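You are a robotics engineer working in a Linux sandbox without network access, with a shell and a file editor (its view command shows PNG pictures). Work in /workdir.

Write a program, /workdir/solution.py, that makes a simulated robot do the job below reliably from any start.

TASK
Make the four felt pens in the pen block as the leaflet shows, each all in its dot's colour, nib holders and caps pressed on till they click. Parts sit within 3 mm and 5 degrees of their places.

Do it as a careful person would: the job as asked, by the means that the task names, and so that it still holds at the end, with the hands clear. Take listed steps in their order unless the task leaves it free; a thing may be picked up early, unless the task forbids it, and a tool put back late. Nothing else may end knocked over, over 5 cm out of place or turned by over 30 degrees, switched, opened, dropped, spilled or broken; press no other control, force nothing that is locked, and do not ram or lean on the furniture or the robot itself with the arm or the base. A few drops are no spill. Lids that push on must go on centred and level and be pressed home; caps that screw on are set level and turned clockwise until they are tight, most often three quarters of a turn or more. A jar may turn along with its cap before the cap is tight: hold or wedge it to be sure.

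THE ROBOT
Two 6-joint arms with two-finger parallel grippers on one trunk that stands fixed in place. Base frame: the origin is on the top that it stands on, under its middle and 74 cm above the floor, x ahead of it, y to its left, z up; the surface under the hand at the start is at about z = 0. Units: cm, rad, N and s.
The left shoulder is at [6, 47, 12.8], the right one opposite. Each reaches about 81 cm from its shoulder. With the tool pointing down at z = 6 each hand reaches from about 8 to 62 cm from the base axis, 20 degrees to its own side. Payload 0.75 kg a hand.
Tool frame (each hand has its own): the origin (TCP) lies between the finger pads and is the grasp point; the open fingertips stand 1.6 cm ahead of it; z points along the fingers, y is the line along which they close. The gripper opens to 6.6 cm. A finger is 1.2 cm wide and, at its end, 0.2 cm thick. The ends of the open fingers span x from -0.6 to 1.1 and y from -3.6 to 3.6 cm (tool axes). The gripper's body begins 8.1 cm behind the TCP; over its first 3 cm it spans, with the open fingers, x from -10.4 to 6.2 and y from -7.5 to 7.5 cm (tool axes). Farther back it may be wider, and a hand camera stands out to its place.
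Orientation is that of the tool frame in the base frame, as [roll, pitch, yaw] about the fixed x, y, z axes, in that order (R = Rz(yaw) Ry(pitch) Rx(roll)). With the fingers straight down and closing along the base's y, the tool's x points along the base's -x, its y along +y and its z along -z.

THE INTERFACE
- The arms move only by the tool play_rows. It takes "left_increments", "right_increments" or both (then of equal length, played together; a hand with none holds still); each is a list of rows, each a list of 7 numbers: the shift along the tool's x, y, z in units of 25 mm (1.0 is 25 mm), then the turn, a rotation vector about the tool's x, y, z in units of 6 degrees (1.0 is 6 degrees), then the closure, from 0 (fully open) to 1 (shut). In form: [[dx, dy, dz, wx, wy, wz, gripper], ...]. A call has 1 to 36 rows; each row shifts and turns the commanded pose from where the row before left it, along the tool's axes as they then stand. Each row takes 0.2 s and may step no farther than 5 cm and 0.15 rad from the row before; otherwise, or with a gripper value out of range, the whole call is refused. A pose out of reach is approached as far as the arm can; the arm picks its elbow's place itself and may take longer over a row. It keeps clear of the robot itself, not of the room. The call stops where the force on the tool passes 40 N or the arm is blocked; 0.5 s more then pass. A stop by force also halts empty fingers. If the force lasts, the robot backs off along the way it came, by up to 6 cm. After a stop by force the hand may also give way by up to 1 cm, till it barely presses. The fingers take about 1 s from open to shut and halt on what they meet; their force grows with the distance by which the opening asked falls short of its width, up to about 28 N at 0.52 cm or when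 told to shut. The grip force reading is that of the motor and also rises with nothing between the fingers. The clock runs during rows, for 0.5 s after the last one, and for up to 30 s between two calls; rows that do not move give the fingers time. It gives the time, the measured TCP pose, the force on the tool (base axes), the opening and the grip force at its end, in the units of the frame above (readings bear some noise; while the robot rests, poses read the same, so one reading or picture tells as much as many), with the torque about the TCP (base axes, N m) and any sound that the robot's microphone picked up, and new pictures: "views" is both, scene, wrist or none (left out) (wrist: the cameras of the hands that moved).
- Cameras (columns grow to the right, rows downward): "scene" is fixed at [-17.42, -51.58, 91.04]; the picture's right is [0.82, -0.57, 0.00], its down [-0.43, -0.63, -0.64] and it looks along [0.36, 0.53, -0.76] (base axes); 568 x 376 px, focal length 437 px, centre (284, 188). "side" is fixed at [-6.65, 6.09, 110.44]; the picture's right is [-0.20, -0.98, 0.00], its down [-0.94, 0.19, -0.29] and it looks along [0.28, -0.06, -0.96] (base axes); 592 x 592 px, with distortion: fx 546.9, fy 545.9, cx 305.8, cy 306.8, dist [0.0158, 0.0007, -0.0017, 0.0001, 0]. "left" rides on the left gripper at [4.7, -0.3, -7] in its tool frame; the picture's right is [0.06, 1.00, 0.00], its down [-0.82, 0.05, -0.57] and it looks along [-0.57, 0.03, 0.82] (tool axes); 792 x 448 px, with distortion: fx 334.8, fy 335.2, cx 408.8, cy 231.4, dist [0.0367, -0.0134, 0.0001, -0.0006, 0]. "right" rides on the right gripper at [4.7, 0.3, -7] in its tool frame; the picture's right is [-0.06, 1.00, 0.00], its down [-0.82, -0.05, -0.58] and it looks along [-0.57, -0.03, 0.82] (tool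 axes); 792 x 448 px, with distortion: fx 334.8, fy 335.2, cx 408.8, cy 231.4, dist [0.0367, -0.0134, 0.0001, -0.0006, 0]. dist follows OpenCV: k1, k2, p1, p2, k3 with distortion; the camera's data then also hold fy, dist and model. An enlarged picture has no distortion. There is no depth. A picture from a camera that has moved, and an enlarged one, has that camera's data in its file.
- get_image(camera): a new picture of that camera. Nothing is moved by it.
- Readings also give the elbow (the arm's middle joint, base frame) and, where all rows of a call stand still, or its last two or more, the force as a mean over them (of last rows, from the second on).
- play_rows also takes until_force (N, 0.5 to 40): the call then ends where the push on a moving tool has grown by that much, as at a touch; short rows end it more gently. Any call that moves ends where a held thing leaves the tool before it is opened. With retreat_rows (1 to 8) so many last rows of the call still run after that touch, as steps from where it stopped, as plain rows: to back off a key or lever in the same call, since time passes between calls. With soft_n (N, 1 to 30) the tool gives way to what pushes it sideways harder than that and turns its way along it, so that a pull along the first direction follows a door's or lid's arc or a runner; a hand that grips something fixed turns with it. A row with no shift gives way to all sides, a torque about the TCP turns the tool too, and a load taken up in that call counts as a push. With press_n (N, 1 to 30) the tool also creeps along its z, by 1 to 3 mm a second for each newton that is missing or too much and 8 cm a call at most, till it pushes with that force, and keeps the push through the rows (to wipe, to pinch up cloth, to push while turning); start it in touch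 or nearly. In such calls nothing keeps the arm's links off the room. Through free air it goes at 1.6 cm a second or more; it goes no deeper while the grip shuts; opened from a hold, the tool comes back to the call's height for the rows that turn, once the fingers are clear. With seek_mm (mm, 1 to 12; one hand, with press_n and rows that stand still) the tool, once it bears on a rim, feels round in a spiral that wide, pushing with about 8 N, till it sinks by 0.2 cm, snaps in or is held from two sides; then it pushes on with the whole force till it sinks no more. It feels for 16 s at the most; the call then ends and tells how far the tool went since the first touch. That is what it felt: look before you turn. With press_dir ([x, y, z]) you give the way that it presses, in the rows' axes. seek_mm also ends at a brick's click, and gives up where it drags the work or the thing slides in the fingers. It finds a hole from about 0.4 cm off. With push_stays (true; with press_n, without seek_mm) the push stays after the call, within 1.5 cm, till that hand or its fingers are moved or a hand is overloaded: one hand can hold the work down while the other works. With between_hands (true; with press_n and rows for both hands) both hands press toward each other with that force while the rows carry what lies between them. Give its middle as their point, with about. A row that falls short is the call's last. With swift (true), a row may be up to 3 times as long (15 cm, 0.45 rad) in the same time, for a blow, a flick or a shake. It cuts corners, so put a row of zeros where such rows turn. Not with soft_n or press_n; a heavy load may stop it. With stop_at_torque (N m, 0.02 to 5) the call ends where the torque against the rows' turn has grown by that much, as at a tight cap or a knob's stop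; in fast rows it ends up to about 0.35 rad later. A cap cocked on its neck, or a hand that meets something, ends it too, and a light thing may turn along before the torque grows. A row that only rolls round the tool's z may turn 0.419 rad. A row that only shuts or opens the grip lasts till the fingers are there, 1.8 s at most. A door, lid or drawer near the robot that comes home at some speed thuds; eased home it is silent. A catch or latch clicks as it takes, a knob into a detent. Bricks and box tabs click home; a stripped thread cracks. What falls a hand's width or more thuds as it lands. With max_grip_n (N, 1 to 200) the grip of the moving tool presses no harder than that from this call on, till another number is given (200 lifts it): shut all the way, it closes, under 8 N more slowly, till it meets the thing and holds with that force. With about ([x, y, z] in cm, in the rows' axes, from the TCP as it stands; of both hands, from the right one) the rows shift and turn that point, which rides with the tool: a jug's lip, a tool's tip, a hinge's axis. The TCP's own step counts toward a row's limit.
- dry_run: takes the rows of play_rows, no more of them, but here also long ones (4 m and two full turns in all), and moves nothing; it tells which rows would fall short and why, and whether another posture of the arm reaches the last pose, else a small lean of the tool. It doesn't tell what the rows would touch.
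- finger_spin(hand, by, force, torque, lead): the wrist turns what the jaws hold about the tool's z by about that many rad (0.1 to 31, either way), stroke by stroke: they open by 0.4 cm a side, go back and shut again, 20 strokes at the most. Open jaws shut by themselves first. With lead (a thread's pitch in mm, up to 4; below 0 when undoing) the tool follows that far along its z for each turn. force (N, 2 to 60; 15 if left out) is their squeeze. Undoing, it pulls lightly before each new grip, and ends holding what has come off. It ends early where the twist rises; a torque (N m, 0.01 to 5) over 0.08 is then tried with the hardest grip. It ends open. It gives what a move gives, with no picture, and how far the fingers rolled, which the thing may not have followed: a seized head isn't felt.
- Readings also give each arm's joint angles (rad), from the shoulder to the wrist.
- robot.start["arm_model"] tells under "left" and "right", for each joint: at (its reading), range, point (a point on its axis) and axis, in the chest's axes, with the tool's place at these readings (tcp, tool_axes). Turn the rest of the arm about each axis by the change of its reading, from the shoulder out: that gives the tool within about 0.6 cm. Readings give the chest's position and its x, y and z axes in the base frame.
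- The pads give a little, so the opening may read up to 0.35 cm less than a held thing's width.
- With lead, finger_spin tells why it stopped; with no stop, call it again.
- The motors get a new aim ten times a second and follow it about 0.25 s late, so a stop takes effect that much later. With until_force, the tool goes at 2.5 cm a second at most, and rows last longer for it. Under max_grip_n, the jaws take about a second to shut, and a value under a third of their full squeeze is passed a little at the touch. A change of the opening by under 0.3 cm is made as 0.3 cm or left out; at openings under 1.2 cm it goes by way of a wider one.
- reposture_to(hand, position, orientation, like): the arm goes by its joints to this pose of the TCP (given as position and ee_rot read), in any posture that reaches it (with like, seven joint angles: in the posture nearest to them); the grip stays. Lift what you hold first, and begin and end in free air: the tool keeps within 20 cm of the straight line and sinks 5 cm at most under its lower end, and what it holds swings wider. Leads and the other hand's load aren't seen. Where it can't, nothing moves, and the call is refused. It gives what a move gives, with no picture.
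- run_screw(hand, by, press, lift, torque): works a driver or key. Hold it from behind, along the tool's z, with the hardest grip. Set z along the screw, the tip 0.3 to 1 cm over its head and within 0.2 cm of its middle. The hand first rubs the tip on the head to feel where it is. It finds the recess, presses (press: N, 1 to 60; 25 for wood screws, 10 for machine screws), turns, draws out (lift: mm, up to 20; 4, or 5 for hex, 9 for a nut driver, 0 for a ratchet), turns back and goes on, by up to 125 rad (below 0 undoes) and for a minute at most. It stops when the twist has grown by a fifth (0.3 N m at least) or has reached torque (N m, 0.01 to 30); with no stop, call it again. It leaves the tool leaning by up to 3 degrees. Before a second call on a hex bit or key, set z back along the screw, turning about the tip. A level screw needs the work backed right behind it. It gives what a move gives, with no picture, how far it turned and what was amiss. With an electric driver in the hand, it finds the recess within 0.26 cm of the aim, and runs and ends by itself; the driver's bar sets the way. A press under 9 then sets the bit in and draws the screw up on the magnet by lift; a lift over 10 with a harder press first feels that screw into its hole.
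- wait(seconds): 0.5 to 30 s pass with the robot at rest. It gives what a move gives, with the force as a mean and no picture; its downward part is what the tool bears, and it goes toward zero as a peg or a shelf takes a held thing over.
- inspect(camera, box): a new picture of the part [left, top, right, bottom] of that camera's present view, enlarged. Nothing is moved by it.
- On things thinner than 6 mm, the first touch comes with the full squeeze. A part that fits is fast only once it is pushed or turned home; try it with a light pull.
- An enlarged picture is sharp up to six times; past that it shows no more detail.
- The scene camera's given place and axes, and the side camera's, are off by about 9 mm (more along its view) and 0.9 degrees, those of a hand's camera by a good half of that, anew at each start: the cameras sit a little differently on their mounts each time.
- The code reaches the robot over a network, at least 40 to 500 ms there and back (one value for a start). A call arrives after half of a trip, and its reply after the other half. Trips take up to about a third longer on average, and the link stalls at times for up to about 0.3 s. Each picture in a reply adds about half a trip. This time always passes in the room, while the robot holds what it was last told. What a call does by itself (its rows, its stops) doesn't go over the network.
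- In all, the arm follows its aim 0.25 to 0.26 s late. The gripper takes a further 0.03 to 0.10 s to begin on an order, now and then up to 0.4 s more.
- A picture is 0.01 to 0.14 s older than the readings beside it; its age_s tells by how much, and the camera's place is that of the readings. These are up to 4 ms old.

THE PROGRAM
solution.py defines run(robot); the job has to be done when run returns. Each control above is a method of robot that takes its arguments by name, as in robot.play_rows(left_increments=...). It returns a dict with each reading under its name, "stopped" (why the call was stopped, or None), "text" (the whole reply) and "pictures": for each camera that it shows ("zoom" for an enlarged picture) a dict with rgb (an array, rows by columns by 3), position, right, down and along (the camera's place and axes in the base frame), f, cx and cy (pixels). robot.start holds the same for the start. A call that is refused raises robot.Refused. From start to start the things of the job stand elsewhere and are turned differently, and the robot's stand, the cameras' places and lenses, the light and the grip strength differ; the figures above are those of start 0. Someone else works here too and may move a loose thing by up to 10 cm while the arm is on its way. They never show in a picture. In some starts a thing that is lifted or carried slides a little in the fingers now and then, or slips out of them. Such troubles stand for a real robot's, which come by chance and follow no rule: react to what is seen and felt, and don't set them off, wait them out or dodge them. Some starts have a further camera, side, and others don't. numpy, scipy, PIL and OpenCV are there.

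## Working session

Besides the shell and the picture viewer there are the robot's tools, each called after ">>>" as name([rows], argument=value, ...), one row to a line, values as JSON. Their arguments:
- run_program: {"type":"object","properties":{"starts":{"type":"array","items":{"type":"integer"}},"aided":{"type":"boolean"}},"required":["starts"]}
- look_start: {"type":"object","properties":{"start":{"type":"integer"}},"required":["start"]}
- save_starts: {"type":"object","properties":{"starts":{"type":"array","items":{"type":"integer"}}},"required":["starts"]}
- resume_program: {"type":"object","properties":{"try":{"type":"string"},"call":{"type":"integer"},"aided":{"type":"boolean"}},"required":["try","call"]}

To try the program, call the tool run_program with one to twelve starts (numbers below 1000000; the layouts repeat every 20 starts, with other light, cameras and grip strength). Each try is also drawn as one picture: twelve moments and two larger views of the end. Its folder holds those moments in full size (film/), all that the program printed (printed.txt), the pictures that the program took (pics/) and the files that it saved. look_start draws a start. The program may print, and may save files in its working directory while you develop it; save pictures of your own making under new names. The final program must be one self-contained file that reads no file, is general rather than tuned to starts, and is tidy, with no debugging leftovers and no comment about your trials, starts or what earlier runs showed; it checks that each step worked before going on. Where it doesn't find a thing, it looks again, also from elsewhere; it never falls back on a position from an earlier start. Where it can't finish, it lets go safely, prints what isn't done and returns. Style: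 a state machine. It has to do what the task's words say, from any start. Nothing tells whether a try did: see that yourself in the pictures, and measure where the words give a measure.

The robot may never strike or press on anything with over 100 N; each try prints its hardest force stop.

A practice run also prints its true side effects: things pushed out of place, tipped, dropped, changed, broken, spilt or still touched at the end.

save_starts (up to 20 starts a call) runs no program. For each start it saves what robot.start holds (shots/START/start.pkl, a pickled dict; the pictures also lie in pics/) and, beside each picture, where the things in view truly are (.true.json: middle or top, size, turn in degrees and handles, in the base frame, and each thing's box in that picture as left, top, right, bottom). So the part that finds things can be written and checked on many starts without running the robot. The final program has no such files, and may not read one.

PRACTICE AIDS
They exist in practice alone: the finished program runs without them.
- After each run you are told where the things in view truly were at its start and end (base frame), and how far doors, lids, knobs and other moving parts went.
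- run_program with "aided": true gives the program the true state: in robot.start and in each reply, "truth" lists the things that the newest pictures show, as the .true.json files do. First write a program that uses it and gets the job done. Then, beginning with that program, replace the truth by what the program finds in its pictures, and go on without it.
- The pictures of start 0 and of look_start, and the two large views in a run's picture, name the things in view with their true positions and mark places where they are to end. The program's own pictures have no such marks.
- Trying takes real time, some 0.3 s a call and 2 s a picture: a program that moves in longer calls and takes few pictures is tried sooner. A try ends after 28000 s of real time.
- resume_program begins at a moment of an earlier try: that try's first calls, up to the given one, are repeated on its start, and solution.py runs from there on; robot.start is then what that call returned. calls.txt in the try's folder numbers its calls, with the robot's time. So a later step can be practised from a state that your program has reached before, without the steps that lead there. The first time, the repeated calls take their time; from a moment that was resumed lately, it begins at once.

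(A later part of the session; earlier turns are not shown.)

```bash
cd /workdir; cat dev/b.sh; wc -l src/*.py; cat src/a_head.py src/b_arm.py
```

```text
#!/bin/bash
/workdir/dev/mk.sh a_head.py b_arm.py c_view.py d_parts.py e_world.py e2_room.py f_plan.py g_job.py z_debug.py
  107 src/a_head.py
  268 src/b_arm.py
  289 src/c_view.py
  229 src/d_parts.py
  101 src/e2_room.py
  106 src/e_world.py
   96 src/f_job0.py
   50 src/f_plan.py
  341 src/g_job.py
   27 src/x_lag.py
   42 src/z_debug.py
 1656 total
"""Assemble four felt pens in the pen block with two arms and their hand cameras.

Both arms first calibrate themselves on the block's dots and holes and survey the table.
A state machine then takes the parts in the leaflet's order (barrels, ink cores, nib
holders, caps). Every part is measured before it is gripped, again in the fingers, and
once more where it was put. Lengths are in cm and angles in rad; poses are 4 x 4 matrices.
"""
import itertools

import cv2
import numpy as np
from scipy.optimize import least_squares
from scipy.spatial.transform import Rotation

UP = np.array([0.0, 0.0, 1.0])
COLOURS = ("red", "yellow", "green", "blue")
KINDS = ("barrel", "core", "holder", "cap")

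BLOCK_TOP = 4.0
HOLE_PITCH = 4.8
HOLE_RADIUS = 1.05
DOT_RADIUS = 0.75
DOT_OFFSET = 2.5
BOARD_TOP = 0.8
RACK_TOP = 3.2
PEG_TOP = 2.0
LEAFLET_LEAN = 0.35


class Setback(Exception):
    """A step did not work out; the state machine takes stock and tries again."""


# ---------------------------------------------------------------- geometry

def unit(v):
    return v / np.maximum(np.linalg.norm(v, axis=-1, keepdims=True), 1e-12)


def length(v):
    return np.linalg.norm(v, axis=-1)


def turn(axis, angle):
    """Rotation matrices about a coordinate axis."""
    angle = np.asarray(angle, float)
    matrix = np.zeros(angle.shape + (3, 3))
    i, j = (axis + 1) % 3, (axis + 2) % 3
    matrix[..., axis, axis] = 1
    matrix[..., i, i] = matrix[..., j, j] = np.cos(angle)
    matrix[..., j, i] = np.sin(angle)
    matrix[..., i, j] = -np.sin(angle)
    return matrix


def from_rotvec(v):
    return Rotation.from_rotvec(v).as_matrix()


def to_rotvec(matrix):
    return Rotation.from_matrix(matrix).as_rotvec()


def frame(rotation=np.eye(3), origin=np.zeros(3)):
    origin = np.asarray(origin, float)
    pose = np.zeros(np.broadcast_shapes(rotation.shape[:-2], origin.shape[:-1]) + (4, 4))
    pose[..., :3, :3], pose[..., :3, 3], pose[..., 3, 3] = rotation, origin, 1
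    return pose


def inverse(pose):
    back = np.swapaxes(pose[..., :3, :3], -1, -2)
    return frame(back, -(back @ pose[..., :3, 3:])[..., 0])


def apply(pose, points):
    """Carry points (3 or n x 3) through one pose or a stack of them."""
    points = np.asarray(points, float)
    origin = pose[..., :3, 3] if points.ndim == 1 else pose[..., None, :3, 3]
    return points @ np.swapaxes(pose[..., :3, :3], -1, -2) + origin


def shifted(pose, shift):
    return frame(pose[..., :3, :3], pose[..., :3, 3] + shift)


def twist(start, end):
    """Shift and rotation vector, in base axes, that lead from one pose to another."""
    rotation = end[..., :3, :3] @ np.swapaxes(start[..., :3, :3], -1, -2)
    return np.concatenate([end[..., :3, 3] - start[..., :3, 3], to_rotvec(rotation)], -1)


def grid(*values):
    """All combinations of the given values, as one flat array for each."""
    return [axis.ravel() for axis in np.meshgrid(*values, indexing="ij")]


def circle(count):
    """Evenly spread level unit vectors."""
    return turn(2, np.arange(count) * 2 * np.pi / count)[..., 0]


def hand_rotation(heading, lean, roll):
    """Fingers down, then leaning toward a heading; without roll the camera is underneath."""
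    return turn(2, heading) @ turn(1, np.pi - lean) @ turn(2, roll)


# ---------------------------------------------------------------- arms

UPPER_ARM = np.array([5.955, 0.0, 30.0])
FOREARM = 30.0
HAND = 19.98
FLANGE = np.array([[0.0, 0, 1], [0, 1, 0], [-1, 0, 0]])
FULL_OPENING = 6.59
TIP = 1.6
GRIP_DEPTH = 1.0
JOINT_LOW = np.array([-1.5, -1.5, 0.56, -2.4, 0.25, -2.97])
JOINT_HIGH = np.array([1.32, 1.15, 2.7, 2.4, 2.1, 2.97])
JOINT_STIFFNESS = np.array([43.0, 265, 227, 10, 37, 10])
PARKED = np.array([0.0, -0.55, 1.7, 0.0, 1.9, 0.0])


def links(q):
    """Elbow, wrist and tool pose relative to the shoulder."""
    waist = turn(2, q[..., 0])
    elbow = waist @ turn(1, q[..., 1]) @ UPPER_ARM
    fore = waist @ turn(1, q[..., 1] + q[..., 2] - np.pi / 2)
    wrist = elbow + FOREARM * fore[..., 0]
    tool = fore @ turn(0, q[..., 3]) @ turn(1, q[..., 4]) @ turn(0, q[..., 5]) @ FLANGE
    return elbow, wrist, frame(tool, wrist + HAND * tool[..., 2])


def joints_for(pose):
    """Joint angles for a tool pose relative to the shoulder; out of reach the elbow is straight."""
    wrist = pose[..., :3, 3] - HAND * pose[..., :3, 2]
    span, upper = length(wrist), length(UPPER_ARM)
    lift = np.arccos(np.clip((upper**2 + span**2 - FOREARM**2) / (2 * upper * span), -1, 1))
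    bend = np.arccos(np.clip((span**2 - upper**2 - FOREARM**2) / (2 * upper * FOREARM), -1, 1))
    waist = np.arctan2(wrist[..., 1], wrist[..., 0])
    slope = np.arccos(wrist[..., 2] / span) - lift
    crank = np.arctan2(UPPER_ARM[0], UPPER_ARM[2])
    fore = turn(2, waist) @ turn(1, slope + bend - np.pi / 2)
    m = np.swapaxes(fore, -1, -2) @ pose[..., :3, :3] @ FLANGE.T
    return np.stack([waist, slope - crank, bend + crank,
                     np.arctan2(m[..., 1, 0], -m[..., 2, 0]),
                     np.arccos(np.clip(m[..., 0, 0], -1, 1)),
                     np.arctan2(m[..., 0, 1], m[..., 0, 2])], -1)


def jacobian(q):
    """Tool twist for each joint's turn, one row for each joint."""
    return twist(links(q)[2], links(q + 1e-5 * np.eye(6))[2]) / 1e-5


def give(q):
    """How far each joint yields for each newton with which the fingertips push down."""
    _, _, tools = links(q + 1e-5 * np.eye(7, 6, -1))
    heights = apply(tools, [0, 0, GRIP_DEPTH])[:, 2]
    return (heights[0] - heights[1:]) / 1e-3 / JOINT_STIFFNESS


def gravity_load(q):
    """Rough torque of the arm's own weight on each joint, N m."""
    elbow, wrist, tool = links(q[..., None, :] + 1e-4 * np.eye(7, 6, -1))
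    hand = apply(tool, [-1.0, 0.0, -11.5])
    energy = 0.0981 * (0.9 * elbow[..., 2] + 0.6 * wrist[..., 2] + 0.95 * hand[..., 2])
    return (energy[..., :1] - energy[..., 1:]) / 1e-4


class Lag:
    """Learns how far each joint stays behind its command: sag, and a band of friction."""

    SAG = np.array([0, 1.8, 2.2, 0, 2, 0]) * 1e-3
    BAND = np.array([2.0, 3.3, 4.0, 2.3, 4.5, 2.3]) * 1e-3
    BAND_PER_LOAD = np.array([0, 1.35, 0.9, 8, 2, 0]) * 1e-3
    SCATTER = np.array([1.6, 2.2, 2.5, 8, 3, 8]) * 1e-3

    def __init__(self):
        self.state = np.zeros((6, 2))
        self.doubt = np.tile(np.diag([5e-3, 1.2e-3]) ** 2, (6, 1, 1))
        self.sense = np.zeros(6)

    def predict(self, q):
        load = gravity_load(q)
        band = self.BAND + self.BAND_PER_LOAD * np.abs(load) + self.state[:, 1]
        return self.SAG * load + self.state[:, 0] - self.sense * np.maximum(band, 0)

    def learn(self, q, lag, travel):
        """Kalman step for the joints that were asked to move by the given amounts."""
        self.doubt[:, 0, 0] += (4e-3 * travel.sum() + 4e-4) ** 2
        self.doubt[:, 1, 1] += (1e-3 * travel.sum()) ** 2
        surprise = lag - self.predict(q)
        for j in np.flatnonzero(travel):
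            seen = np.array([1, -self.sense[j]])
            gain = self.doubt[j] @ seen / (seen @ self.doubt[j] @ seen + self.SCATTER[j] ** 2)
            self.state[j] += gain * surprise[j]
            self.doubt[j] -= np.outer(gain, seen @ self.doubt[j])


class Arm:
    """One arm: its calibration, its latest readings and its moves."""

    def __init__(self, robot, name):
        self.robot, self.name = robot, name
        side = 1 if name == "right" else -1
        self.mirror = np.array([side, 1, 1, side, 1, side])
        start = robot.start
        self.base = frame(origin=np.add(start["chest position"],
                                        start["arm_model"][name]["point"][1]))
        self.lag = Lag()
        self.closure = self.force = 0.0
        self.fingertips = None
        self.read(start)
        self.aim = self.reading
        self.lens = {k: start["pictures"][name][k] for k in ("f", "cx", "cy")}
        self.size = start["pictures"][name]["rgb"].shape[1::-1]
        self.given_mount = inverse(self.reading) @ camera_pose(start["pictures"][name])
        self.calibrate(np.zeros(len(CALIBRATION_DOUBT)))

    def calibrate(self, values):
        self.calibration = values
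        self.offset, self.flex = values[:6], np.array([0, values[6], values[7], 0, 0, 0])
        self.mount = self.given_mount @ frame(from_rotvec(values[11:14]), values[8:11])

    def true_joints(self, q):
        return q + self.offset + self.flex * gravity_load(q)

    def pose(self, q=None):
        """True tool pose at the given joint readings, or at the present ones."""
        return self.base @ links(self.true_joints(self.q if q is None else q))[2]

    def solve(self, pose):
        """Joint readings at which the tool truly has this pose."""
        q = joints_for(inverse(self.base) @ pose) - self.offset
        return q - self.flex * gravity_load(q)

    def room(self, q):
        """Distance to the nearest limit of the working range; negative outside it."""
        return np.minimum(q * self.mirror - JOINT_LOW, JOINT_HIGH - q * self.mirror).min(-1)

    def read(self, reply):
        """Take over a reply; the pose reading sharpens the coarse joint readings."""
        name = self.name
        self.reading = frame(Rotation.from_euler("xyz", reply[name + "_ee_rot"]).as_matrix(),
                             reply[name + "_position"])
        q = np.delete(reply[name + "_joint angles"], 2) * self.mirror
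        weight = 1 / np.repeat([0.012, 8e-4], 3)
        rows = np.vstack([(jacobian(q) * weight).T, np.eye(6) / 6e-4])
        misfit = np.r_[twist(self.base @ links(q)[2], self.reading) * weight, np.zeros(6)]
        self.q = q + np.linalg.lstsq(rows, misfit, rcond=None)[0]
        self.opening = reply[name + "_gripper_width"]

    def send(self, aims, **options):
        """Play commanded poses as rows. Returns the replies' text and why the arm stopped."""
        rows, poses = [], []
        last = self.aim
        for aim in aims:
            step = twist(last, aim)
            count = int(max(length(step[:3]) / 4.8, length(step[3:]) / 0.145)) + 1
            step /= count
            for _ in range(count):
                back = last[:3, :3].T
                row = np.r_[back @ step[:3] / 2.5, np.degrees(back @ step[3:]) / 6, self.closure]
                last = frame(from_rotvec(step[3:]) @ last[:3, :3], last[:3, 3] + step[:3])
                rows.append(row.tolist())
                poses.append(last)
        text = ""
        for first in range(0, len(rows), 36):
            batch = {self.name + "_increments": rows[first:first + 36]}
            reply = self.robot.play_rows(**batch, **options)
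            self.read(reply)
            self.aim = poses[first:first + 36][-1]
            text += reply["text"]
            trouble = reply["stopped"] or ("out of reach" in reply["text"] and "out of reach")
            if trouble:
                self.aim = self.reading
                self.lag.doubt[:, 0, 0] += 1e-2**2
                return text, trouble
        return text, None

    def follow(self, path, force=None):
        """Run through joint readings, one a row, leading each joint by its lag.

        With a force (N, downward) the command also leads by as much as the joints will yield.
        """
        q, travel, aims = self.q, np.zeros(6), []
        self.lag.sense = np.zeros(6)
        for goal, push in zip(path, np.linspace(self.force, force or 0, len(path) + 1)[1:]):
            moving = np.abs(goal - q) > 8e-4
            self.lag.sense = np.where(moving, np.sign(goal - q), self.lag.sense)
            travel += np.abs(goal - q) * moving
            q = np.where(moving, goal, q)
            aims.append(goal - self.lag.predict(goal) + push * give(goal))
        self.force = force or 0
        text, trouble = self.send(self.base @ links(np.array(aims + aims[-1:]))[2])
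        if trouble:
            raise Setback(f"the {self.name} arm stopped: {trouble}")
        if force is None:
            self.lag.learn(self.q, self.q - aims[-1], travel)
        return text

    def sweep(self, corners, speed=3.2):
        """Move along straight lines in joint space, easing in and out."""
        path = polyline([self.q] + list(corners), 0.01)
        steps = twist(links(path[:-1])[2], links(path[1:])[2])
        effort = np.max([length(steps[:, :3]) / speed, length(steps[:, 3:]) / 0.135,
                         np.abs(np.diff(path, axis=0)).max(1) / 0.2], 0)
        done = np.r_[0, np.cumsum(effort)]
        marks = eased(done[-1]) * done[-1]
        self.follow(np.stack([np.interp(marks, done, column) for column in path.T], 1))

    def glide(self, goal, speed=1.0, force=None):
        """Move the tool along a straight line to a true pose."""
        start = self.pose()
        step = twist(start, goal)
        share = eased(max(length(step[:3]) / speed, length(step[3:]) / 0.08))[:, None]
        poses = frame(from_rotvec(share * step[3:]) @ start[:3, :3],
                      start[:3, 3] + share * step[:3])
        path = self.solve(poses)
        if self.room(path).min() < min(self.room(self.q), 0) - 0.06:
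            raise Setback(f"the {self.name} arm cannot follow that line")
        return self.follow(path, force)

    def settle(self, goal, point, tolerance):
        """Glide to a pose and correct until a point of the tool is there, within a box."""
        for _ in range(6):
            self.glide(goal)
            if length((apply(goal, point) - apply(self.pose(), point)) / tolerance) < 1:
                break

    def grip(self, opening):
        self.closure = float(np.clip(1 - opening / FULL_OPENING, 0, 1))
        self.send([self.aim])

    def anchor(self):
        """Restate the present pose, so that the robot and this program agree on the command."""
        angles = Rotation.from_matrix(self.aim[:3, :3]).as_euler("xyz")
        try:
            self.read(self.robot.reposture_to(hand=self.name, position=self.aim[:3, 3].tolist(),
                                              orientation=angles.tolist()))
            self.lag.state[:, 0] = 0
        except self.robot.Refused:
            pass

    def look(self, points=None, margin=1.5):
        """A picture from the hand camera, enlarged on the given points if there are any."""
        width, height = self.size
        box = np.array([0, 0, width, height])
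        if points is not None:
            local = apply(inverse(self.pose() @ self.mount), points)
            depth = np.maximum(local[:, 2:], 3.0)
            pixels = self.lens["f"] * local[:, :2] / depth + (self.lens["cx"], self.lens["cy"])
            spare = self.lens["f"] * margin / depth
            low, high = (pixels - spare).min(0), (pixels + spare).max(0)
            half = np.clip(((high - low) / self.size).max(), 0.25, 1) * box[2:] / 2
            middle = np.clip((low + high) / 2, half, self.size - half)
            box = np.r_[middle - half, middle + half]
        reply = self.robot.inspect(camera=self.name, box=[int(round(v)) for v in box])
        return View(self, reply["pictures"]["zoom"])


def polyline(corners, spacing):
    pieces = [np.linspace(a, b, int(np.abs(b - a).max() / spacing) + 1, endpoint=False)
              for a, b in zip(corners, corners[1:])]
    return np.vstack(pieces + [corners[-1]])


def eased(steps):
    """Shares of a way, one a row, for a move that takes so many rows at full speed."""
    count = int(steps + 1.9)
    rows = np.arange(count)
    pace = np.minimum(1, np.minimum((rows + 1) / 2, (count - rows) / 2.5))
    return np.cumsum(pace) / pace.sum()
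```

```bash
cd /workdir; cat src/c_view.py src/d_parts.py
```

```text
# ---------------------------------------------------------------- pictures

def camera_pose(picture):
    axes = np.array([picture["right"], picture["down"], picture["along"]]).T
    return frame(from_rotvec(to_rotvec(axes)), picture["position"])


def chroma(rgb):
    """Log ratios red / green and green / blue, which shading leaves nearly unchanged."""
    logs = np.log(rgb + 8.0)
    return logs[..., 0] - logs[..., 1], logs[..., 1] - logs[..., 2]


def tint(rgb, colour):
    """How strongly pixels show a pen colour; above 1 they count as that colour."""
    a, b = chroma(rgb)
    if colour == "red":
        return (a - 0.5 * np.maximum(b, 0)) / 0.35
    if colour == "yellow":
        return (b - 1.2 * np.abs(a - 0.05)) / 0.5
    if colour == "green":
        return np.minimum(-a, 2 * b) / 0.33
    return (-b - 0.3 * np.maximum(a, 0)) / 0.4


def woody(rgb):
    a, b = chroma(rgb)
    return (a > -0.03) & (a < 0.5) & (b > 0.06) & (b < 0.75) & (rgb[..., 0] > 60)


def sample(image, pixels):
    """Interpolated values of an image; zero outside it."""
    flat = pixels.reshape(-1, 2).astype(np.float32)
    padded = np.pad(flat, ((0, 256 - len(flat) % 256), (0, 0))).reshape(-1, 256, 2)
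    values = cv2.remap(image, padded, None, cv2.INTER_LINEAR)
    return values.reshape(padded.size // 2, -1)[:len(flat)].reshape(pixels.shape[:-1]
                                                                    + image.shape[2:])


def blobs(mask, least):
    """Middle, pixel count and box of each connected patch of a mask."""
    _, _, stats, middles = cv2.connectedComponentsWithStats(mask.astype(np.uint8))
    return [(middle, row[4], row[:4]) for middle, row in zip(middles[1:], stats[1:])
            if row[4] >= least]


def finger_slice(z, opening):
    """Corners of the cross-section of the finger on the +y side."""
    back = TIP - z
    low, high = -0.55 - 0.365 * min(back, 6.9), 0.55 + 0.23 * min(back, 5.3) + 0.9 * (back > 6)
    inner, outer = opening / 2 + 0.085 * back, opening / 2 + min(0.15 + 0.44 * back, 2.7)
    return np.array([[x, y, z] for x in (low, high) for y in (inner, outer)])


class View:
    """An undistorted picture from a hand camera, with the arm's state when it was taken."""

    def __init__(self, arm, picture):
        self.arm, self.q, self.opening = arm, arm.q, arm.opening
        self.rgb = cv2.GaussianBlur(picture["rgb"].astype(np.float32), (0, 0), 0.7)
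        self.f = picture["f"]
        self.centre = np.array([picture["cx"], picture["cy"]]) - 0.5
        self.masks = {}
        self.update()
        self.clear = np.zeros(self.rgb.shape[:2], np.uint8)
        self.clear[2:-2, 2:-2] = 1
        finger = np.vstack([finger_slice(z, self.opening) for z in (TIP, -3.7, -5.3)])
        for side in (1, -1):
            corners = self.project(apply(self.tool, finger * [1, side, 1]))
            cv2.fillConvexPoly(self.clear, cv2.convexHull(np.int32(corners)), 0)

    def update(self):
        """Place the picture by the arm's present calibration."""
        self.tool = self.arm.pose(self.q)
        self.pose = self.tool @ self.arm.mount
        self.eye = self.pose[:3, 3]

    def project(self, points, pose=None):
        pose = self.pose if pose is None else pose
        local = (points - pose[:3, 3]) @ pose[:3, :3]
        return self.centre + self.f * local[..., :2] / np.maximum(local[..., 2:], 0.3)

    def ray(self, pixels):
        slopes = (np.asarray(pixels) - self.centre) / self.f
        return slopes @ self.pose[:3, :2].T + self.pose[:3, 2]

    def ground(self, pixels, height):
        """Where the rays through pixels meet a level plane."""
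        rays = self.ray(pixels)
        return self.eye + rays * (height - self.eye[2]) / np.minimum(rays[..., 2:], -1e-3)

    def scale(self, point):
        """Pixels per cm near a point."""
        return self.f / max((point - self.eye) @ self.pose[:3, 2], 1.0)

    def shows(self, points):
        return sample(self.clear, self.project(points)) > 0

    def mask(self, colour):
        if colour not in self.masks:
            level = np.clip(tint(self.rgb, colour) * 1.5 - 1, 0, 1) * (self.rgb.max(2) > 22)
            self.masks[colour] = level.astype(np.float32)
        return self.masks[colour]

    def edges(self, pixels, normals, reach, colour=None):
        """Offset along each normal to the likeliest edge, and how trustworthy it is.

        With a colour, only edges that have it on the inner side alone are taken.
        """
        step = max(0.5, reach / 16)
        along = np.arange(-int(reach / step) - 8, int(reach / step) + 9) * step
        spots = pixels[:, None] + along[:, None] * normals[:, None]
        profile = sample(self.rgb, spots)
        slope = length(profile[:, 10:-6] - profile[:, 6:-10])
        merit = slope / (slope + 40)
        if colour:
            shade = sample(self.mask(colour), spots)
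            merit *= np.maximum(shade[:, 2:-14], shade[:, 5:-11]) * (1 - shade[:, 14:-2])
        clear = sample(self.clear, spots)
        merit *= (clear[:, :-16] > 0) & (clear[:, 16:] > 0)
        along = along[8:-8]
        rows = np.arange(len(pixels))[:, None]
        best = np.argmax(merit * np.exp(-0.5 * (along / reach) ** 2), 1)[:, None]
        near = np.clip(best + np.arange(-3, 4), 0, len(along) - 1)
        peak = slope[rows, near]
        peak = np.maximum(peak - 0.7 * peak.max(1, keepdims=True), 0) + 1e-9
        return (peak * along[near]).sum(1) / peak.sum(1), merit[rows, best][:, 0]


class Chart:
    """A map of the table from several views: 1 where a test holds, -1 where not, 0 unseen."""

    CELL = 0.25
    X, Y = np.arange(-5, 90, CELL), np.arange(-105, 75, CELL)

    def __init__(self, views, height, test, any_view):
        points = np.stack(np.meshgrid(self.X, self.Y, height), -1)[:, :, 0]
        votes, count = np.zeros((2,) + points.shape[:2], np.float32)
        for view in views:
            shown = view.shows(points) & (length(points - view.eye) < 75)
            vote = shown * sample(np.float32(test(view)), view.project(points))
            votes = np.maximum(votes, vote) if any_view else votes + vote
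            count += shown
        share = votes if any_view else votes / np.maximum(count, 1)
        self.values = cv2.GaussianBlur((2 * share - 1) * (count > 0), (0, 0), 1.0)

    def at(self, points):
        return sample(self.values, (points[..., :2] - [self.X[0], self.Y[0]]) / self.CELL)

    def place(self, inside, outside, guess, spans, step):
        """Level pose near (x, y, yaw) that puts some marks where the test holds, others not."""
        for steps in (np.array([step, step, step / 16]), np.array([step, step, step / 16]) / 4):
            x, y, yaw = grid(*[middle + np.arange(-span, span + 1e-6, pace)
                               for middle, span, pace in zip(guess, spans, steps)])
            poses = frame(turn(2, yaw), np.c_[x, y, 0 * x])
            scores = self.at(apply(poses, inside)).mean(1) - self.at(apply(poses, outside)).mean(1)
            best = np.argmax(scores)
            guess, spans = (x[best], y[best], yaw[best]), steps
        return np.array(guess), scores[best] / 2


# ---------------------------------------------------------------- calibration

# Joint offsets, flex of shoulder and elbow, shift and turn of the camera on its mount.
CALIBRATION_DOUBT = np.r_[[0.04] * 6, [1e-3] * 2, [0.5] * 3, [0.012] * 3]
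ROW = HOLE_PITCH * np.array([1.5, 0.5, -0.5, -1.5])
BLOCK_MARKS = np.array([[x, y, 0] for x in (-DOT_OFFSET, 0) for y in ROW])


def block_pose(values):
    return frame(turn(2, values[3]), values[:3])


def find_block(view, guess, spans):
    """The block's place as one view shows it: wood, with four holes and four dots in it."""
    def bright_wood(view):
        wood = woody(view.rgb)
        return wood & (view.rgb[..., 0] > 0.6 * np.percentile(view.rgb[..., 0] * wood, 97))

    x, y = grid([-DOT_OFFSET, 0, 1.5], [-9.2, -HOLE_PITCH, 0, HOLE_PITCH, 9.2])
    others = np.vstack([BLOCK_MARKS, [[-1, -12, 0], [-1, 12, 0]]])
    chart = Chart([view], BLOCK_TOP, bright_wood, True)
    (x, y, yaw), score = chart.place(np.c_[x, y, 0 * x], others, guess, spans, 0.5)
    return np.array([x, y, BLOCK_TOP, yaw]) if score > 0.6 else None


def read_dots(views, block):
    """The colours of the dots, from left to right."""
    dots = apply(block_pose(block), BLOCK_MARKS[:4])
    match = {colour: sum(view.shows(dots) * tint(sample(view.rgb, view.project(dots)), colour)
                         for view in views) for colour in COLOURS}
    return max(itertools.permutations(COLOURS),
               key=lambda order: sum(match[colour][i] for i, colour in enumerate(order)))


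def trace_marks(view, block):
    """Exact pixels of the block's dots and holes, from their outlines: indices and pixels."""
    found = {}
    for index, middle in enumerate(apply(block, BLOCK_MARKS)):
        ring = view.project(middle + (DOT_RADIUS if index < 4 else HOLE_RADIUS) * circle(48))
        normals = unit(np.roll(ring, 1, 0) - np.roll(ring, -1, 0)) @ [[0, 1], [-1, 0]]
        design = np.c_[normals, np.ones(len(ring))]
        shift = np.zeros(3)
        for reach in (0.7, 0.45, 0.25, 0.12):
            pixels = ring + (design @ shift)[:, None] * normals
            offsets, merit = view.edges(pixels, normals, reach * view.scale(middle))
            weight = (merit > 0.25) * 1.0
            shift += robust_solve(design, offsets, weight, np.diag([0.1, 0.1, 1]),
                                  2 * reach)[0]
        if np.mean(weight * (np.abs(offsets) < 0.8)) > 0.75:
            found[index] = view.project(middle) + shift[:2]
    return list(found), np.array(list(found.values()))


def robust_solve(design, misfit, weight, prior, spread, pull=0.0):
    """Linear fit that discounts outliers, under a prior; also gives its information matrix."""
    step = np.zeros(design.shape[1])
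    for loose in (4, 2, 1, 1):
        trust = weight / (1 + ((misfit - design @ step) / (loose * spread)) ** 2)
        information = design.T @ (design * trust[:, None]) + prior
        step = np.linalg.solve(information, design.T @ (trust * misfit) + pull)
    return step, information


def fingertip_corners(opening):
    return np.array([[0.55, side * (opening / 2 + 0.05), TIP] for side in (-1, 1)])


def find_fingertips(views):
    """Slopes of the rays to the near corners of both fingertips, which all views share."""
    view = views[0]
    grey = np.median([view.rgb.mean(2) for view in views], 0)
    dark = grey < (np.median(grey[view.clear == 0]) + np.median(grey[view.clear > 0])) / 2
    dark = cv2.morphologyEx(np.uint8(dark), cv2.MORPH_OPEN, np.ones((3, 3)))
    pixels = np.argwhere(dark)[:, ::-1]
    corners = []
    for side, corner in zip((-1, 1), fingertip_corners(view.opening)):
        near = pixels[length(pixels - view.project(apply(view.tool, corner))) < 55]
        corners.append(near[np.argmax(near @ [-0.7 * side, -1])] + [-0.5 * side, -0.5])
    return (np.array(corners) - view.centre) / view.f


def adjust(sightings, block):
    """Fit the arms' calibration and the block's place to sightings: (view, indices, pixels)."""
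    arms = list({view.arm.name: view.arm for view, _, _ in sightings}.values())

    def seen(view, indices, q, values):
        marks = apply(block_pose(values), BLOCK_MARKS[indices])
        return view.project(marks, view.arm.pose(q) @ view.arm.mount).ravel()

    whiteners = []
    for view, indices, _ in sightings:
        wobble = np.array([seen(view, indices, view.q + 6e-4 * nudge, block)
                           - seen(view, indices, view.q, block) for nudge in np.eye(6)])
        covariance = wobble.T @ wobble + 0.2**2 * np.eye(2 * len(indices))
        whiteners.append(np.linalg.inv(np.linalg.cholesky(covariance)))

    def misfit(values):
        terms = [[(values[2] - BLOCK_TOP) / 0.5]]
        for arm, own in zip(arms, np.split(values[4:], len(arms))):
            arm.calibrate(own)
            corners = apply(inverse(arm.mount), fingertip_corners(FULL_OPENING))
            terms += [own / CALIBRATION_DOUBT,
                      (corners[:, :2] / corners[:, 2:] - arm.fingertips).ravel() / 5e-3]
        for (view, indices, pixels), whitener in zip(sightings, whiteners):
            terms.append(whitener @ (seen(view, indices, view.q, values) - np.ravel(pixels)))
        return np.concatenate(terms)

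    start = np.concatenate([block] + [arm.calibration for arm in arms])
    scale = np.concatenate([[1, 1, 1, 0.05]] + [CALIBRATION_DOUBT] * len(arms))
    values = least_squares(misfit, start, x_scale=scale).x
    values = least_squares(misfit, values, x_scale=scale, loss="soft_l1", f_scale=2,
                           max_nfev=10).x
    misfit(values)
    return values[:4]




def calibrate_on_block(views, block):
    """Trace the block in as many views as possible and adjust. Gives its place and the count."""
    sightings = []
    for view in views:
        view.update()
        place = find_block(view, block[[0, 1, 3]], (5, 5, 0.2))
        if place is not None:
            sightings.append((view, *trace_marks(view, block_pose(place))))
    sightings = [sighting for sighting in sightings if len(sighting[1]) > 4]
    return adjust(sightings, block) if sightings else block, len(sightings)


# ---------------------------------------------------------------- parts

# Each part as stacked frusta from its lower end: bottom, top, both radii, coloured or white.
SHAPES = {
    "barrel": np.array([[0, 8.1, 1, 1, 1], [8.1, 8.9, 0.826, 0.826, 1]]),
    "core": np.array([[0, 9.72, 0.6, 0.6, 1], [9.72, 9.8, 0.6, 0.52, 1]]),
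    "holder": np.array([[0, 1.58, 1, 1, 1], [1.58, 2.47, 0.822, 0.822, 1],
                        [2.47, 3.58, 0.822, 0.423, 1], [3.58, 3.95, 0.292, 0.292, 1],
                        [3.95, 4.48, 0.292, 0.08, 1]]),
    "cap": np.array([[0, 3.78, 1.05, 1.05, 1], [3.78, 4.02, 0.95, 0.95, 0]])}


class Part:
    """A pen part; its pose has the origin at the lower end and z along the axis."""

    def __init__(self, kind, colour, pose):
        self.kind, self.colour, self.pose = kind, colour, pose
        self.shape = SHAPES[kind]
        self.height, self.radius = self.shape[-1, 1], self.shape[0, 2]

    def __str__(self):
        return f"{self.colour} {self.kind}"

    def copy(self, pose=None):
        return Part(self.kind, self.colour, self.pose if pose is None else pose)

    def flipped(self):
        """The part end for end, with its coloured length in the same place."""
        coloured = self.shape[self.shape[:, 4] > 0, 1].max()
        return self.copy(self.pose @ frame(turn(0, np.pi), coloured * UP))

    def at(self, height):
        return self.pose[:3, 3] + height * self.axis

    @property
    def axis(self):
        return self.pose[:3, 2]

    @property
    def middle(self):
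        return self.at(self.height / 2)

    @property
    def ends(self):
        return np.array([self.at(0), self.at(self.height)])

    @property
    def upright(self):
        return self.axis[2] > 0.85

    def distance(self, points):
        return Rod(self.at(0), self.axis, self.height, self.radius).distance(points)

    def spheres(self):
        """The part as spheres in its own frame."""
        heights = np.linspace(0.4, self.height - 0.4, int(self.height / 0.7))
        return np.array([[0, 0, height, self.radius] for height in heights])

    def hits(self, eye, points):
        """Where rays from the eye meet the part (1 is at the points), and if it is coloured there."""
        start = apply(inverse(self.pose), eye)
        rays = ((points - eye) @ self.pose[:3, :3])[:, None]
        bottom, top, below, above, coloured = self.shape.T
        taper = (above - below) / (top - bottom)
        rise = np.where(np.abs(rays[..., 2]) < 1e-9, 1e-9, rays[..., 2])
        entry, leave = (bottom - start[2]) / rise, (top - start[2]) / rise
        radius, growth = below + taper * (start[2] - bottom), taper * rise
        a = (rays[..., :2] ** 2).sum(-1) - growth**2
        b = rays[..., :2] @ start[:2] - radius * growth
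        nearest = np.clip(-b / a, np.minimum(entry, leave), np.maximum(entry, leave))
        t = np.array([entry, leave, nearest])
        inside = (a * t**2 + 2 * b * t + start[:2] @ start[:2] < radius**2) & (t > 0)
        depth = np.where(inside, t, np.inf).min(0)
        return depth.min(1), np.isfinite(depth.min(1)) & (coloured[depth.argmin(1)] > 0)

    def outline(self, eye, others=(), spacing=0.15):
        """Points on the visible border of the coloured region, and their outward directions."""
        x, y, z = apply(inverse(self.pose), eye)
        points, tangents = [], []
        for bottom, top, below, above, _ in self.shape:
            for height, radius in ((bottom, below), (top, above)):
                ring = circle(int(6.3 * radius / spacing) + 3)
                points.append(radius * ring + height * UP)
                tangents.append(np.cross(UP, ring))
            cosine = (below + (above - below) * (z - bottom) / (top - bottom)) / np.hypot(x, y)
            for side in (1, -1) if abs(cosine) < 1 else ():
                ray = turn(2, np.arctan2(y, x) + side * np.arccos(cosine))[:, 0]
                a, b = below * ray + bottom * UP, above * ray + top * UP
                line = np.linspace(a, b, int((top - bottom) / spacing) + 2)[1:-1]
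                points.append(line)
                tangents.append(np.tile(b - a, (len(line), 1)))
        points = apply(self.pose, np.vstack(points))
        normals = unit(np.cross(np.vstack(tangents) @ self.pose[:3, :3].T, points - eye))
        before, behind = (self.hits(eye, points + side * 0.008 * normals)[1] for side in (1, -1))
        normals[before] *= -1
        points, normals = points[before != behind], normals[before != behind]
        for other in others:
            depth, coloured = other.hits(eye, points + 0.05 * normals)
            keep = (depth > 1) & ~(coloured & (other.colour == self.colour))
            points, normals = points[keep], normals[keep]
        return points, normals


def trace(part, view, reach, others, floor):
    """Outline points of a part, their outward directions, the edge's offset in cm and its merit."""
    points, normals = part.outline(view.eye, others)
    keep = view.shows(points) & (points[:, 2] > floor)
    points, normals = points[keep], normals[keep]
    if len(points) < 8:
        return None
    pixels = view.project(points)
    outward = (view.project(points + 0.01 * normals) - pixels) / 0.01
    reach = max(reach * view.scale(part.middle), 1.5)
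    offsets, merit = view.edges(pixels, unit(outward), reach, part.colour)
    return points, normals, offsets / length(outward), merit


def refine(part, views, doubt, others=(), reach=0.5, floor=-1.0, pivot=None):
    """Fit a part's pose to its outlines. Returns the share of the outlines that agrees.

    doubt holds the expected errors of its present pose: three shifts of the pivot (a height
    on the part) and two turns, in the part's own axes.
    """
    others = [other for other in others
              if other is not part and length(other.middle - part.middle) < 20]
    pivot = part.height / 2 if pivot is None else pivot
    turned = np.kron(np.eye(2), part.pose[:3, :3])
    prior = np.diag(np.r_[np.zeros(6), 1 / 0.008**2])
    prior[:6, :6] = turned @ np.diag(1 / np.r_[doubt, 1e-3] ** 2) @ turned.T
    moved = np.zeros(7)
    for reach in np.geomspace(reach, 0.12, 4):
        design, misfit, weight, slack = [], [], [], []
        for view in views:
            traced = trace(part, view, reach, others, floor)
            if traced:
                points, normals, offsets, merit = traced
                design.append(np.c_[normals, np.cross(points - part.at(pivot), normals),
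                                    np.ones(len(points))])
                misfit.append(offsets - moved[6])
                noise = 0.01 + 0.4 / view.scale(part.middle)
                weight.append(np.clip(merit * 4 - 0.3, 0, 1) * 0.2 / noise**2)
                slack.append(np.full(len(points), 3.5 * noise))
        if not design:
            return 0.0
        design, misfit, weight = np.vstack(design), np.hstack(misfit), np.hstack(weight)
        step, _ = robust_solve(design, misfit, weight, prior, reach / 3, -prior @ moved)
        moved += step
        rotation = from_rotvec(step[3:6]) @ part.pose[:3, :3]
        part.pose = frame(rotation, part.at(pivot) + step[:3] - pivot * rotation[:, 2])
    return np.mean((weight > 0) & (np.abs(misfit - design @ step) < np.hstack(slack)))


def stances(kind, colour):
    """Ways in which a part may rest, with its middle over the origin."""
    yield Part(kind, colour, frame(origin=[0, 0, 0.8]))
    part = Part(kind, colour, None)
    dip = 0.19 if kind == "holder" else 0.0
    for heading in np.arange(24) * np.pi / 12:
        rotation = turn(2, heading) @ turn(1, np.pi / 2 + dip)
        foot = -rotation[:, 2] * [1, 1, 0] * part.height / 2 + (part.radius + 0.3) * UP
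        yield part.copy(frame(rotation, foot))


def contrast(view, part, shifts):
    """How well a part's outline divides its colour from the rest, for shifts in pixels."""
    points, normals = part.outline(view.eye, spacing=0.35)
    keep = points[:, 2] > sunk(part)
    inner, outer = (view.project(points[keep] + side * 0.16 * normals[keep]) + shifts[:, None]
                    for side in (-1, 1))
    mask, clear = view.mask(part.colour), sample(view.clear, outer)
    gain = ((sample(mask, inner) - sample(mask, outer)) * clear).sum(1)
    return gain / np.maximum(clear.sum(1), 0.75 * keep.sum())


def candidates(view, colour, kinds, known, allowed):
    """The likeliest poses, standing and lying, for each new patch of a colour in a view."""
    mask = np.uint8(view.mask(colour) * view.clear > 0.5)
    for part in known:
        if part.colour == colour and view.shows(part.ends).any():
            rims = np.vstack([end + (part.radius + 0.3) * circle(8) @ part.pose[:3, :3].T
                              for end in part.ends])
            cv2.fillConvexPoly(mask, cv2.convexHull(np.int32(view.project(rims))), 0)
    for middle, area, box in blobs(mask, 40):
        spot = view.ground(middle, 2.0)
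        scale = view.scale(spot)
        if area < 1.5 * scale**2 or length(spot - view.eye) > 65 or not allowed(view, middle):
            continue
        shifts = np.stack(grid(*[np.arange(-half, half, 0.22 * scale) for half in box[2:] / 2]), 1)
        shifts = np.vstack([[0, 0], shifts[sample(mask, middle + shifts) > 0]])
        best = {}
        for part in itertools.chain(*[stances(kind, colour) for kind in kinds]):
            height = part.middle[2]
            part.pose = shifted(part.pose, view.ground(middle, height) - part.middle)
            scores = contrast(view, part, shifts)
            if scores.max() > best.get((part.kind, part.upright), (0.4,))[0]:
                spot = view.ground(middle + shifts[scores.argmax()], height)
                part.pose = shifted(part.pose, spot - part.middle)
                best[part.kind, part.upright] = scores.max(), part
        yield from (part for _, part in best.values())


def whiteness(cap, views):
    """How white the views are where this pose would have the cap's closed end."""
    values = []
    for view in views:
        toward = view.eye - cap.middle
        spot = cap.at(3.95) + 0.7 * unit(toward - (toward @ cap.axis) * cap.axis)
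        if view.shows(spot):
            values.append(sample(view.rgb, view.project(spot)).min())
    return np.mean(values or [0])


def sunk(part):
    """Height below which a part is hidden, if it stands in the rack or the block."""
    return BLOCK_TOP + 0.2 if part.upright and part.height > 8 else 0.0


def confirm(part, views, others):
    """Fit a candidate to all views that show its place; gives it and how well it agrees."""
    views = [view for view in views
             if view.shows(part.middle) and length(part.middle - view.eye) < 60]
    doubt = (0.5, 0.5, 0.5, 0.02, 0.02) if part.upright else (0.6, 0.5, 0.5, 0.25, 0.1)
    agreement = refine(part, views, doubt, others, 0.6, sunk(part))
    if part.kind == "cap" and whiteness(part.flipped(), views) > whiteness(part, views) + 10:
        part = part.flipped()
        agreement = refine(part, views, doubt, others)
    return part, agreement * (len(views) > 1)
```

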